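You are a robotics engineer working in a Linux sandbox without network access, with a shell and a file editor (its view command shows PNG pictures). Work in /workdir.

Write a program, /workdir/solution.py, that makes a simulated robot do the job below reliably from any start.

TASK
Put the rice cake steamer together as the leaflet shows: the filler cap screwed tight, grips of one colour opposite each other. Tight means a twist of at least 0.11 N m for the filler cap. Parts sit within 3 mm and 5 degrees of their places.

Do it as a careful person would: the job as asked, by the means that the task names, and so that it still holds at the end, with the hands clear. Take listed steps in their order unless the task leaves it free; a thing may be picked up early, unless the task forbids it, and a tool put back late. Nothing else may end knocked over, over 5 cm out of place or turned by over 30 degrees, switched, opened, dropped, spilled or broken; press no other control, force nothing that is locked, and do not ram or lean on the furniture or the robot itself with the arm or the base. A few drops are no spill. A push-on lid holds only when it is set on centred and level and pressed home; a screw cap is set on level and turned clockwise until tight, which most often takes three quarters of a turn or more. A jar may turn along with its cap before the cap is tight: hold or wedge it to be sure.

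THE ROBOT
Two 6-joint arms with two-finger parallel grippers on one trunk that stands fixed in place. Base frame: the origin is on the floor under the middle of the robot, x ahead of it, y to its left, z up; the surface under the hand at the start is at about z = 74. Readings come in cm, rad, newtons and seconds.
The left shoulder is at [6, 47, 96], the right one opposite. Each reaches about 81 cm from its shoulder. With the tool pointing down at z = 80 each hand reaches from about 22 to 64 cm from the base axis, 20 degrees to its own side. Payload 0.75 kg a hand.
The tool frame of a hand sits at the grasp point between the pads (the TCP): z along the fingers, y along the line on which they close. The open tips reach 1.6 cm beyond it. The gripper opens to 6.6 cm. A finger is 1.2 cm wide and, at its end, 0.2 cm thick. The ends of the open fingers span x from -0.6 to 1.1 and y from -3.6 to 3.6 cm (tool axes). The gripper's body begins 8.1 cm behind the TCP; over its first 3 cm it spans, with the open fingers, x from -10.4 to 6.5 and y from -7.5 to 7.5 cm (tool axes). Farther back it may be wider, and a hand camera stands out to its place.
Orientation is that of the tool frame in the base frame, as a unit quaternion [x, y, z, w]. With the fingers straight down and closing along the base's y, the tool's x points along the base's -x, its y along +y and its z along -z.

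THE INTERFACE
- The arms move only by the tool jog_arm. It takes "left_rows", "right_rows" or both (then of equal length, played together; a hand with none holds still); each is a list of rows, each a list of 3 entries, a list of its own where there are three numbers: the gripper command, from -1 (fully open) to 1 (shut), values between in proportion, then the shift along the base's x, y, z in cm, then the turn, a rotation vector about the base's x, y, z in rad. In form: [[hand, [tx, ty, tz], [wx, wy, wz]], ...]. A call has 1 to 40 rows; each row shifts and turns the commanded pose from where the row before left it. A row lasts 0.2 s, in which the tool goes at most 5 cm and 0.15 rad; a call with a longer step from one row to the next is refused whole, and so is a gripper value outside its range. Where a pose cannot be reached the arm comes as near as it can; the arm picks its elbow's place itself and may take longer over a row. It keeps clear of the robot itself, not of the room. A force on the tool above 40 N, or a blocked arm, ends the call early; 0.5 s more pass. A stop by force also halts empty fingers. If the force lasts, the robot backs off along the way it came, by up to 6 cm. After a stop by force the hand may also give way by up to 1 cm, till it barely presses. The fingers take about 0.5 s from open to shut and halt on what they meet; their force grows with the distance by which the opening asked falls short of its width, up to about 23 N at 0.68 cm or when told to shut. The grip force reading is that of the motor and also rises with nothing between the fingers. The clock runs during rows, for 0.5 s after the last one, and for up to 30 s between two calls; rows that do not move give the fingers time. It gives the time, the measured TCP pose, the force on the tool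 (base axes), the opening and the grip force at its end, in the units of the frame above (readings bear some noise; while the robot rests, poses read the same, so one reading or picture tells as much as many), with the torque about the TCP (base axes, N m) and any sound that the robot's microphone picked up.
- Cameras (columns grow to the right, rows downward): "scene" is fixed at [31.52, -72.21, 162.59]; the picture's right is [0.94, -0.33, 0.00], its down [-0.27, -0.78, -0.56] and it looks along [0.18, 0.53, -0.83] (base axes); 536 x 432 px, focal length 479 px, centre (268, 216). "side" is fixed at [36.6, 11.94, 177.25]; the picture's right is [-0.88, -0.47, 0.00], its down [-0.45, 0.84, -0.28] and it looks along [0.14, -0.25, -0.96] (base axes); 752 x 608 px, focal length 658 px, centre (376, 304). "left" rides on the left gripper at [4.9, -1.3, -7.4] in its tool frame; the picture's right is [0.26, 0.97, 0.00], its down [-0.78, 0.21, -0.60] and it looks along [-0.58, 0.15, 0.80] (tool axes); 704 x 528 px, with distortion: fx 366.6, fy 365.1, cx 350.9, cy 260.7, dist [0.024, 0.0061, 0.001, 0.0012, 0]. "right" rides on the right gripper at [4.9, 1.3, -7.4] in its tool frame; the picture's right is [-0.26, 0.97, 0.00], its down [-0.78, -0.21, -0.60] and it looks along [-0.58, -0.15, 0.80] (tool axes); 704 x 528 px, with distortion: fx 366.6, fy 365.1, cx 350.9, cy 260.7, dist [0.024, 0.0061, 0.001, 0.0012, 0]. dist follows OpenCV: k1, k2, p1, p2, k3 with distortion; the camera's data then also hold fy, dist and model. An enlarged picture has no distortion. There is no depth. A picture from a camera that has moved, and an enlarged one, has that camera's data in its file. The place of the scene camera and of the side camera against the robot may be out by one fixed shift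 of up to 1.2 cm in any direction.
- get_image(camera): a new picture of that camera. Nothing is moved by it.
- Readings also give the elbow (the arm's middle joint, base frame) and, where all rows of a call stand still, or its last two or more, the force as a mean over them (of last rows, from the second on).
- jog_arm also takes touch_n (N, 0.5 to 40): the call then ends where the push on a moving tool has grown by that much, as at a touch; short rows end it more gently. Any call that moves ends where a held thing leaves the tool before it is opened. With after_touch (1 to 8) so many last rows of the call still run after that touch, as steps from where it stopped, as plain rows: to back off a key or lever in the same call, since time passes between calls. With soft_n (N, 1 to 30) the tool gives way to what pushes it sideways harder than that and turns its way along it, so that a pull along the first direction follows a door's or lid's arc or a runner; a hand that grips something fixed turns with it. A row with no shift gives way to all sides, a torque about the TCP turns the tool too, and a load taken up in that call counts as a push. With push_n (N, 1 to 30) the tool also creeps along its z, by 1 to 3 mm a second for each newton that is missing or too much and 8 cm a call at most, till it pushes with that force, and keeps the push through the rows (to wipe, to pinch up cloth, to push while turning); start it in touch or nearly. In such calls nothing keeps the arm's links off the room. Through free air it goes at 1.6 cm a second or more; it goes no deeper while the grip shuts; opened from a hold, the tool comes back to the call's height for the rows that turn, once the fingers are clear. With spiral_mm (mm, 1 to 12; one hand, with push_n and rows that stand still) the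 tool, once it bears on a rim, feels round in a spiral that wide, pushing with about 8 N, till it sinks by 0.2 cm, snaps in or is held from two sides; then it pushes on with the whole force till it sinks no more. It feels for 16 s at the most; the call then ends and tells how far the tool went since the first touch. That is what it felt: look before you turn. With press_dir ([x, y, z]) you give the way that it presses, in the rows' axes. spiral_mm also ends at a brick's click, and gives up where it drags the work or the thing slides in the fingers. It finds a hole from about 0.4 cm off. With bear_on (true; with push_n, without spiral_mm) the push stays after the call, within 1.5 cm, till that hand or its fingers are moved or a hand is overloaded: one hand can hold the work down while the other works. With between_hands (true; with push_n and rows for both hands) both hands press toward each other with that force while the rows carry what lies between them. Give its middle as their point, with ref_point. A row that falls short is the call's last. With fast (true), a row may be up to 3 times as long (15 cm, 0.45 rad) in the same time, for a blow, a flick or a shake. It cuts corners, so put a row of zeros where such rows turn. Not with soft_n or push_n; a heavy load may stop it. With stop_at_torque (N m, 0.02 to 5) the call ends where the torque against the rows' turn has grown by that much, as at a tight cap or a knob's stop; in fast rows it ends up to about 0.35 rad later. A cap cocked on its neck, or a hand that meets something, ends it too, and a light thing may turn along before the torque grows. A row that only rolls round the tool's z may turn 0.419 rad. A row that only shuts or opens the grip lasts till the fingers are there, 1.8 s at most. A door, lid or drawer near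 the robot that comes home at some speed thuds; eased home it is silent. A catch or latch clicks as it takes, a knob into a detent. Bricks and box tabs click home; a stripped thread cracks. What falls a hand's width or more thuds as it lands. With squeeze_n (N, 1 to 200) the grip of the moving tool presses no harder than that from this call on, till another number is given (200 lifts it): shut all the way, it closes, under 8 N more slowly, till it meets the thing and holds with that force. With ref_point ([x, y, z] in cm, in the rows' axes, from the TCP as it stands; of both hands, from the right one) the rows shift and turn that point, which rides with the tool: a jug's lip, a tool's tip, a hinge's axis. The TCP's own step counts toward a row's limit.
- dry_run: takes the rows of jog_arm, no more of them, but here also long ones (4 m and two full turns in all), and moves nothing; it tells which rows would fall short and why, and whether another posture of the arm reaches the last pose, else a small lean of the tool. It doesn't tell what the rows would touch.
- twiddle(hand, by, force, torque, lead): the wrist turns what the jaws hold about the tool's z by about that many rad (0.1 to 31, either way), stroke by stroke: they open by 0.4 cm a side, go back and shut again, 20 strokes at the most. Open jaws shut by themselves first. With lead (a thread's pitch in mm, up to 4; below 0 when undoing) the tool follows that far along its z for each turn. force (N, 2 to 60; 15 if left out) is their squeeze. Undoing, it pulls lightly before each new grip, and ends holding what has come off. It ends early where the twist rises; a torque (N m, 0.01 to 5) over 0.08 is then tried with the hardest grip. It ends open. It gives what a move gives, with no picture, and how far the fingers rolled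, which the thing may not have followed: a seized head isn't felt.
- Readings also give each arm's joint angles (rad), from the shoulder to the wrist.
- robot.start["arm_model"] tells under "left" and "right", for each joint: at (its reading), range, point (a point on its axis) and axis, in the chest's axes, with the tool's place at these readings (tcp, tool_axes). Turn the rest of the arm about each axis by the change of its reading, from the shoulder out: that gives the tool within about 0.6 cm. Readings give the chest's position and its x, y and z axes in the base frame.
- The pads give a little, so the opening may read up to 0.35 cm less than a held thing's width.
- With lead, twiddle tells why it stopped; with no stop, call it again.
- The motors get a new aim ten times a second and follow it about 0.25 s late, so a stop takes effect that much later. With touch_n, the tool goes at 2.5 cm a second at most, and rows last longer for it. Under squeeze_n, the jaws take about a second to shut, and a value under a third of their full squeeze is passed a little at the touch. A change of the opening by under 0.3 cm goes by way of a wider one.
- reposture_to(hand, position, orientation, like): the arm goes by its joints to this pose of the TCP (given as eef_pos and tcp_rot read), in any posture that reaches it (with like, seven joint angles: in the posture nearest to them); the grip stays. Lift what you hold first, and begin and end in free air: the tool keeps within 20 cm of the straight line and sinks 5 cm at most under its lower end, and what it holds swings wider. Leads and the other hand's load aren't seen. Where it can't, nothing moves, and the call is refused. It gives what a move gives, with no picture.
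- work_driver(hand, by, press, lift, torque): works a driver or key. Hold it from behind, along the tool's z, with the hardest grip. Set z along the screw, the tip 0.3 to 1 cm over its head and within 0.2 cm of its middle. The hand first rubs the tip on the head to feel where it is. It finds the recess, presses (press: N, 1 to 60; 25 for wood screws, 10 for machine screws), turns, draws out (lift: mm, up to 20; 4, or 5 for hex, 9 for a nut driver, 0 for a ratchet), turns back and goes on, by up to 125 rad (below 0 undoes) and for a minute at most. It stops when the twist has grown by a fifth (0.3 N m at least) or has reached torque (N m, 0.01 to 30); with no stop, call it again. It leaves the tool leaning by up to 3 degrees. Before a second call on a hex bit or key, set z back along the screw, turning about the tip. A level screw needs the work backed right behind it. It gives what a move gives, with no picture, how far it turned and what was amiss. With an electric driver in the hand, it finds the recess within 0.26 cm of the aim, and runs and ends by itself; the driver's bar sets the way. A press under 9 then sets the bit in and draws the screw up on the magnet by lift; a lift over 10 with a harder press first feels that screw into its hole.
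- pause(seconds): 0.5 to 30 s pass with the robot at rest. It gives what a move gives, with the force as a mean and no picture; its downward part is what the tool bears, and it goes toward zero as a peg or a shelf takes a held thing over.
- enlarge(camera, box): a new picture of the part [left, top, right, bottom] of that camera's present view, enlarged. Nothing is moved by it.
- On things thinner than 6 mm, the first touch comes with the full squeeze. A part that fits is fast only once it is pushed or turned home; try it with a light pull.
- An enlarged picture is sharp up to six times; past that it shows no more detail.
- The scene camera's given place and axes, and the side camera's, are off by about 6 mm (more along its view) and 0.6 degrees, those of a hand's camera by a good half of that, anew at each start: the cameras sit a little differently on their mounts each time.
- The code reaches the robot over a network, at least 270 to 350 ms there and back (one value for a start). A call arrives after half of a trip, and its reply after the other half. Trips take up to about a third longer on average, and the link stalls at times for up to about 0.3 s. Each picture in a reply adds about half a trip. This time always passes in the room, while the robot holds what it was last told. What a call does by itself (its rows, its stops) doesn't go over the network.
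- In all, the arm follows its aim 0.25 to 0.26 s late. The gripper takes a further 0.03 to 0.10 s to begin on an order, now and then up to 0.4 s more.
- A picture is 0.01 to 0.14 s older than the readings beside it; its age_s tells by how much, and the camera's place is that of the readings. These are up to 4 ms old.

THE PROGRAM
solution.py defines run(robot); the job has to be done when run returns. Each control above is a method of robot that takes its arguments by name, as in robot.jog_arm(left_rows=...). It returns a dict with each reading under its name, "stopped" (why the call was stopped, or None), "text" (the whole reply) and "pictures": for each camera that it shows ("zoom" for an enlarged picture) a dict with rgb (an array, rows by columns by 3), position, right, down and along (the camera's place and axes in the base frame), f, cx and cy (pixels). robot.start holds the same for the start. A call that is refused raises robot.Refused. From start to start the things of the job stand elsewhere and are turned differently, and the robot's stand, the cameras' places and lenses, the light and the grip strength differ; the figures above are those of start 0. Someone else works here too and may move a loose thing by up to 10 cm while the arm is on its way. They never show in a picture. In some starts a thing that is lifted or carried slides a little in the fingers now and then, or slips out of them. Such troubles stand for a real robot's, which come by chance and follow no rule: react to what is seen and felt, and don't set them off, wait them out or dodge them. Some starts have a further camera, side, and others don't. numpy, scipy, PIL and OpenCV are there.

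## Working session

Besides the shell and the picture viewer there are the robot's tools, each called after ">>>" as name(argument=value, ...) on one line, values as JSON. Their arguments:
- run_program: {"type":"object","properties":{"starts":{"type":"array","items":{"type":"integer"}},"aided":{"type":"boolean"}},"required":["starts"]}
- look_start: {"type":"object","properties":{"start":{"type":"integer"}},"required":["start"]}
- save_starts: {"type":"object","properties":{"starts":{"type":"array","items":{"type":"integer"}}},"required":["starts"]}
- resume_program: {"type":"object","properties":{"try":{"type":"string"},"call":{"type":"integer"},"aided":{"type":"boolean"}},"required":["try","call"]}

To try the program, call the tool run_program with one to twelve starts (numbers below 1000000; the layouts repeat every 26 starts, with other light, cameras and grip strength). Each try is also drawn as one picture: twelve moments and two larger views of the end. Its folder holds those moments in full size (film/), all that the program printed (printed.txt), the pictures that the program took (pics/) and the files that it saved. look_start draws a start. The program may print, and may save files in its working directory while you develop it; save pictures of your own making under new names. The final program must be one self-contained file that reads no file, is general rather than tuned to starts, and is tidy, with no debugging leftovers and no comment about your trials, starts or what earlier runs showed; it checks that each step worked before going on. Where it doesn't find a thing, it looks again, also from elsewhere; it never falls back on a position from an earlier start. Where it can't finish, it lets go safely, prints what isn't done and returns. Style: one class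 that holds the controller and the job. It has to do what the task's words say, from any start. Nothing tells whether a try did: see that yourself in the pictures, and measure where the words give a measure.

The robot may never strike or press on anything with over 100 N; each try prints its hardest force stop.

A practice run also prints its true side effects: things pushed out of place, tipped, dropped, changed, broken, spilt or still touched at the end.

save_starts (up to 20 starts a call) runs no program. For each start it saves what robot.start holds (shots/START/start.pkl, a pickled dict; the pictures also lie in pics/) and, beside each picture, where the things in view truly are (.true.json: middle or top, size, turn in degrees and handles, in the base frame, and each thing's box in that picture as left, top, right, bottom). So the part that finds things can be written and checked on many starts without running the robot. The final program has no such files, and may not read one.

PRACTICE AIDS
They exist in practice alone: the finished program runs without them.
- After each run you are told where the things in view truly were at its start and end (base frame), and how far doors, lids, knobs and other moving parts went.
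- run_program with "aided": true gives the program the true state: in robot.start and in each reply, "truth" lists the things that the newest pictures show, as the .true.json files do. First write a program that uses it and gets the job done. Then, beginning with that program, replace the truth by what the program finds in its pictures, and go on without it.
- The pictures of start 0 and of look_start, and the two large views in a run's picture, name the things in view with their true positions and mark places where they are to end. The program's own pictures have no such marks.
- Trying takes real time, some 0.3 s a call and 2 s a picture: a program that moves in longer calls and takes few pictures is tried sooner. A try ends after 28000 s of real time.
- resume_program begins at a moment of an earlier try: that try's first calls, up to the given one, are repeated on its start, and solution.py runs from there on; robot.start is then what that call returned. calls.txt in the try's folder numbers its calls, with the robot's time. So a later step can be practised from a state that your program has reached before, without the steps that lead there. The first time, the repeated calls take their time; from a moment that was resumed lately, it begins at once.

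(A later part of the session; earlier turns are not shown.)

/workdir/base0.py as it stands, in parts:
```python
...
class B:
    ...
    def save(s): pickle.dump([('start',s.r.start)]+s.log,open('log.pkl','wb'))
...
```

View /workdir/ends_035.png

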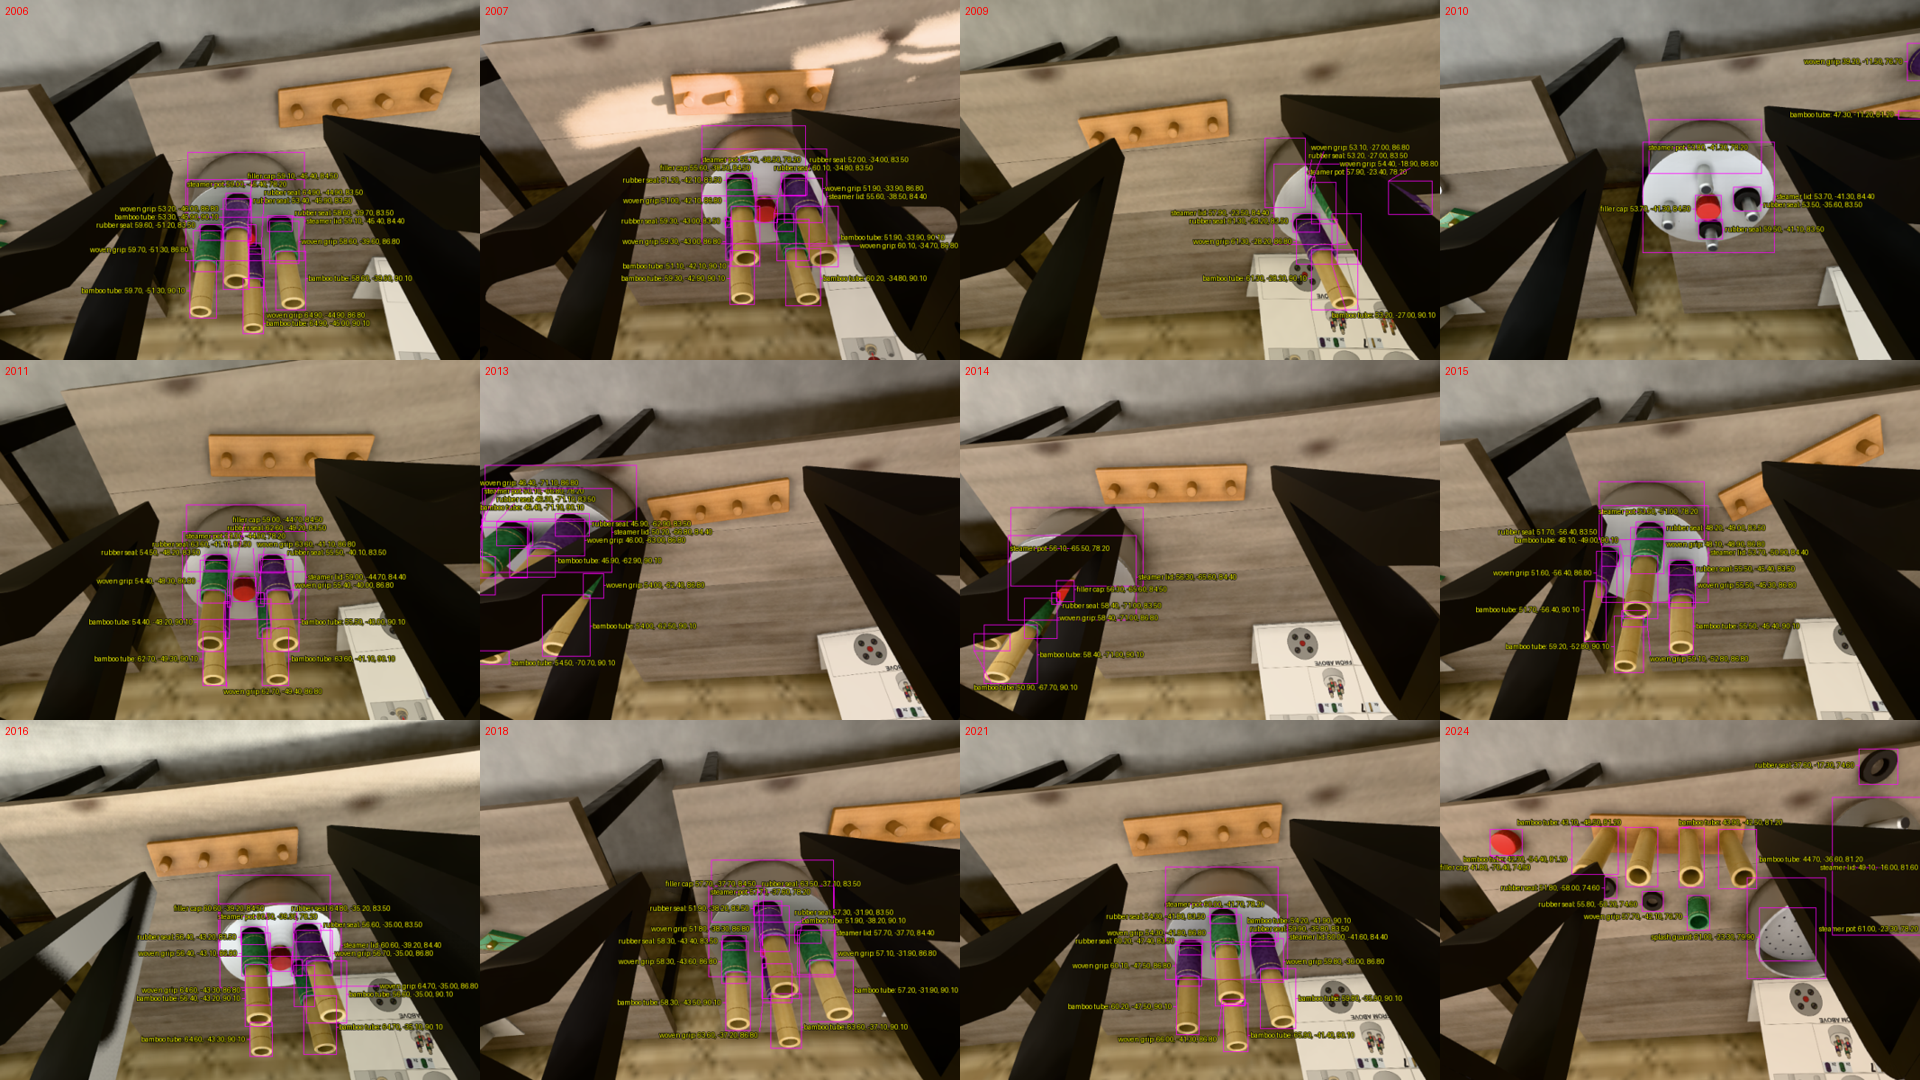

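View /workdir/ends_032.png

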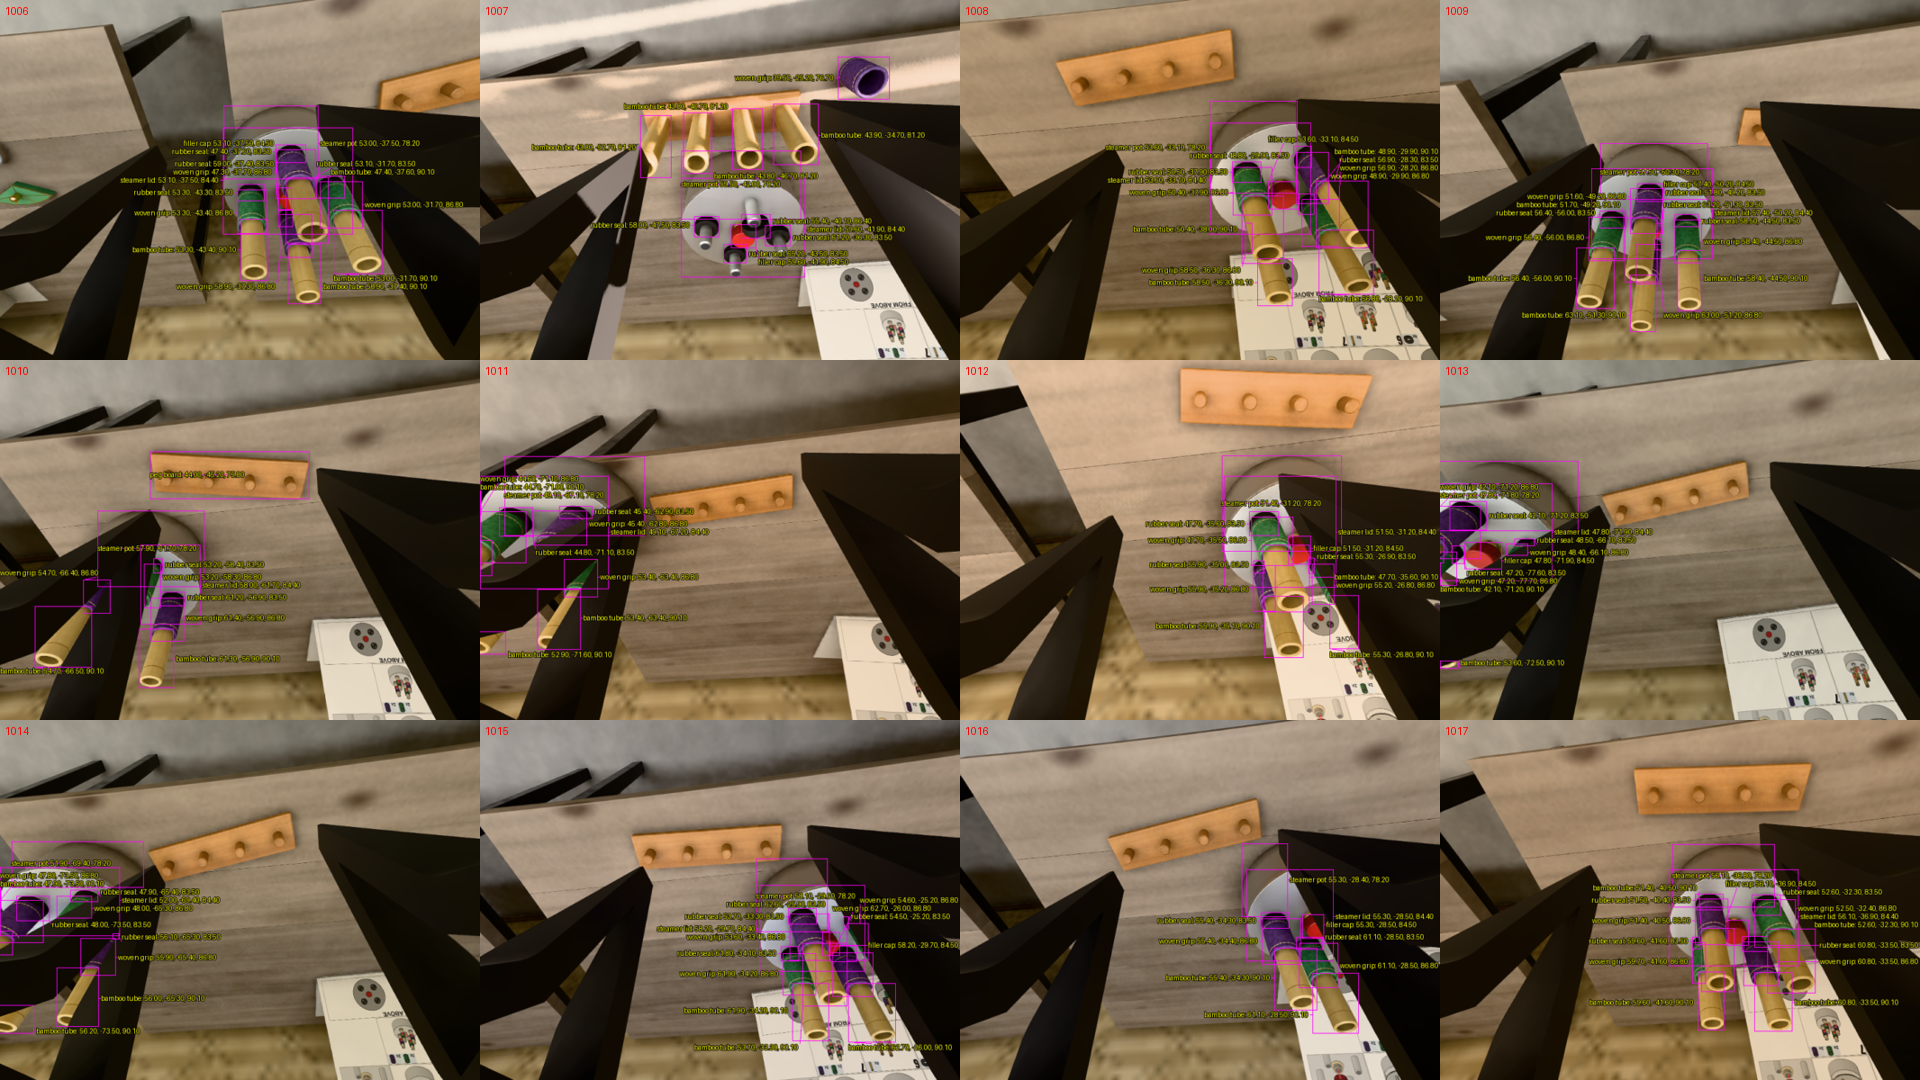

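```bash
cd /workdir; python3 - <<'E'
from PIL import Image, ImageDraw
import glob
M=Image.new('RGB',(3*600,2*484))
for i,s in enumerate((2009,2013,2014)):
    f=sorted(glob.glob(f'runs/035_start{s}/film/*.png'))[-1]
    im=Image.open(f).convert('RGB').resize((600,484)); ImageDraw.Draw(im).text((5,5),str(s),fill='red'); M.paste(im,(i*600,0))
    f=sorted(glob.glob(f'runs/035_start{s}/pics/*_right.png'),key=lambda p:int(p.split('/')[-1].split('_')[0]))[-1]
    M.paste(Image.open(f).convert('RGB').resize((600,450)),(i*600,484))
M.save('ends_hidden.png')
ns=[410,455,509,555,581,592,604,623,630,632,639,641,650,660,668,676,689,710,727,746]
M=Image.new('RGB',(5*384,4*288))
for i,n in enumerate(ns):
    f=glob.glob(f'runs/035_start2024/pics/{n:03d}_*.png')[0]
    im=Image.open(f).convert('RGB').resize((384,288)); ImageDraw.Draw(im).text((5,5),f.split('/')[-1],fill='red'); M.paste(im,((i%5)*384,(i//5)*288))
M.save('lid_2024.png')
E
```

```text
Traceback (most recent call last):
  File "<stdin>", line 13, in <module>
IndexError: list index out of range
```

View /workdir/ends_hidden.png

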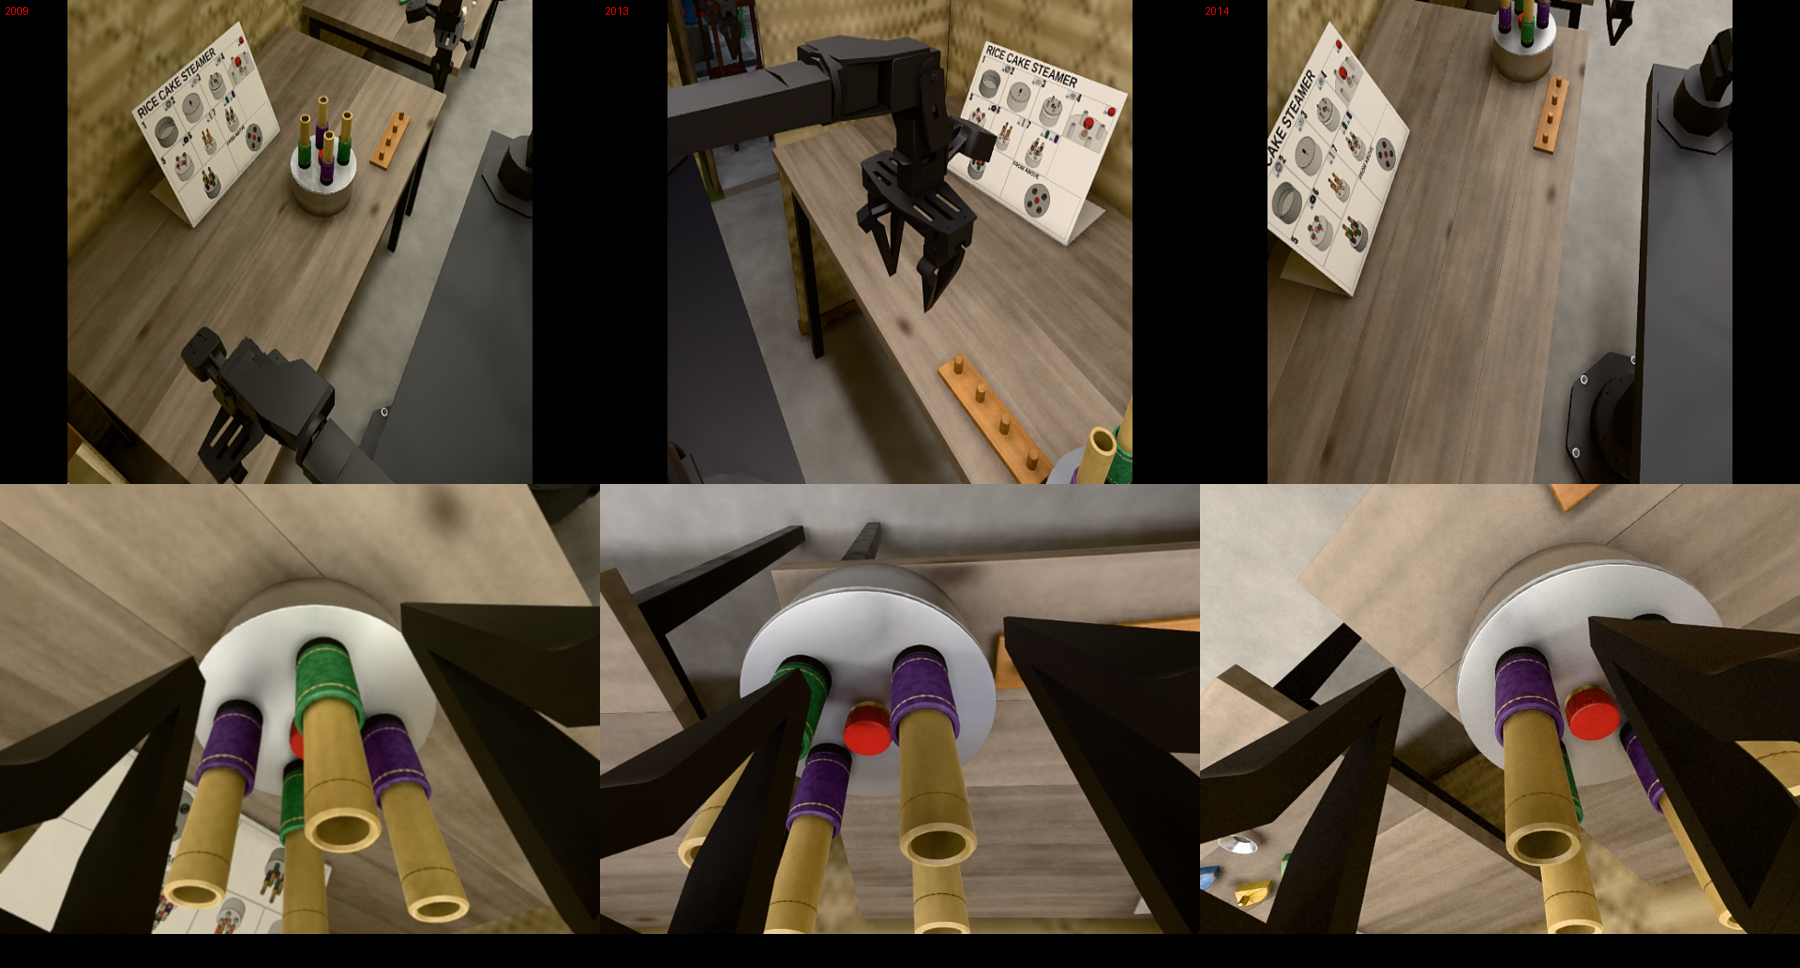

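View /workdir/lid_2024.png

```text
The path /workdir/lid_2024.png does not exist. Please provide a valid path.
```

```bash
cd /workdir; python3 - <<'E'
from PIL import Image, ImageDraw
import glob
ps=sorted(glob.glob('runs/035_start2024/pics/*.png'),key=lambda p:int(p.split('/')[-1].split('_')[0]))
print([p.split('/')[-1] for p in ps[90:150]])
idx=[94,98,101,105,109,110,111,112,113,114,115,116,117,120,124,126,129,134,140,146]
M=Image.new('RGB',(5*384,4*288))
for i,n in enumerate(idx):
    f=ps[n]
    im=Image.open(f).convert('RGB').resize((384,288)); ImageDraw.Draw(im).text((5,5),f.split('/')[-1],fill='red'); M.paste(im,((i%5)*384,(i//5)*288))
M.save('lid_2024.png')
E
```

```text
['339_right.png', '352_right.png', '366_right.png', '380_right.png', '391_right.png', '412_right.png', '431_right.png', '441_right.png', '456_right.png', '471_right.png', '493_right.png', '503_right.png', '523_right.png', '541_right.png', '559_right.png', '575_right.png', '593_right.png', '607_right.png', '620_right.png', '633_right.png', '645_right.png', '657_right.png', '677_right.png', '684_right.png', '686_right.png', '693_right.png', '695_right.png', '704_right.png', '706_right.png', '709_right.png', '715_right.png', '717_right.png', '719_right.png', '721_right.png', '723_right.png', '729_right.png', '731_right.png', '740_right.png', '742_right.png', '744_right.png', '751_right.png', '753_right.png', '762_right.png', '764_right.png', '766_right.png', '772_right.png', '774_right.png', '781_right.png', '783_right.png', '785_right.png', '787_right.png', '789_right.png', '791_right.png', '799_right.png', '803_right.png', '811_right.png', '813_right.png', '815_right.png', '821_right.png', '823_right.png']
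```

View /workdir/lid_2024.png

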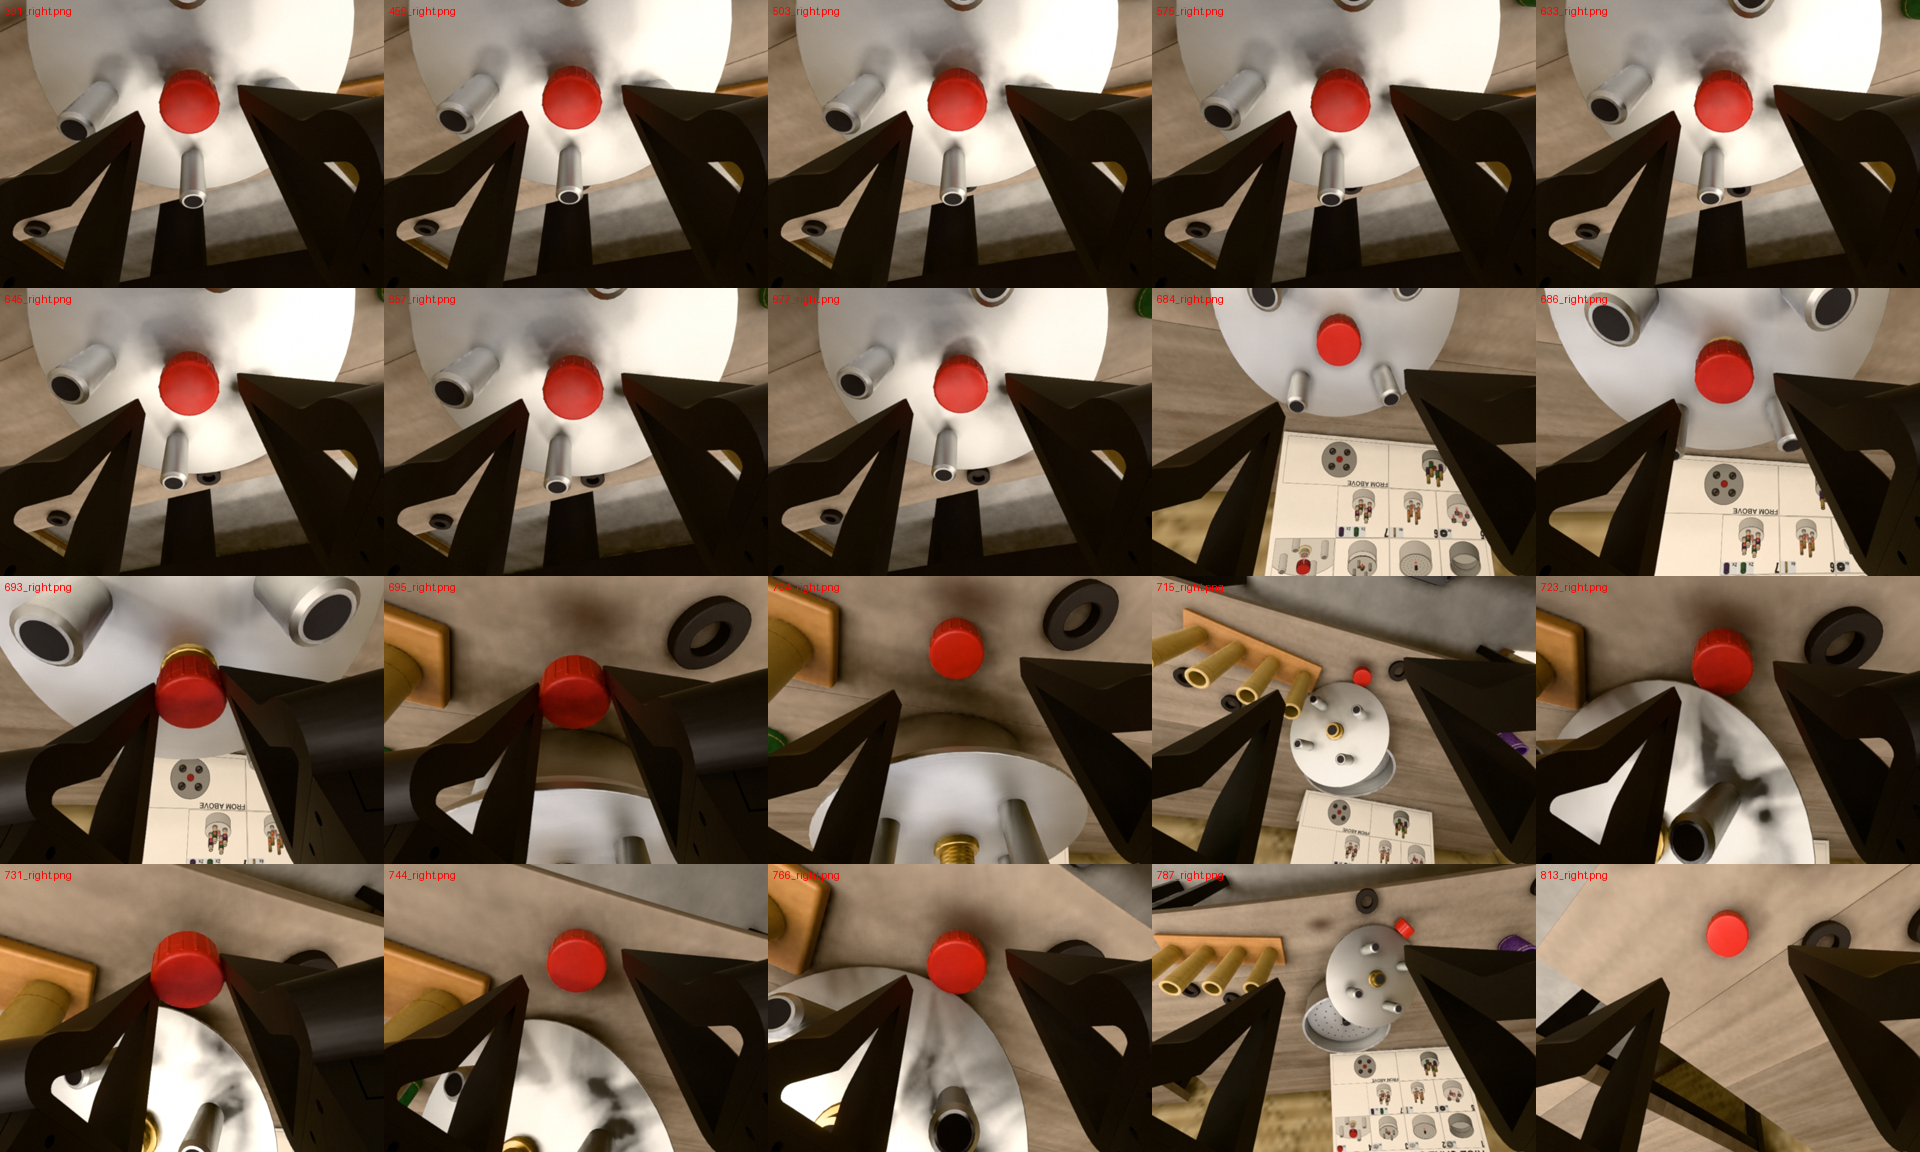

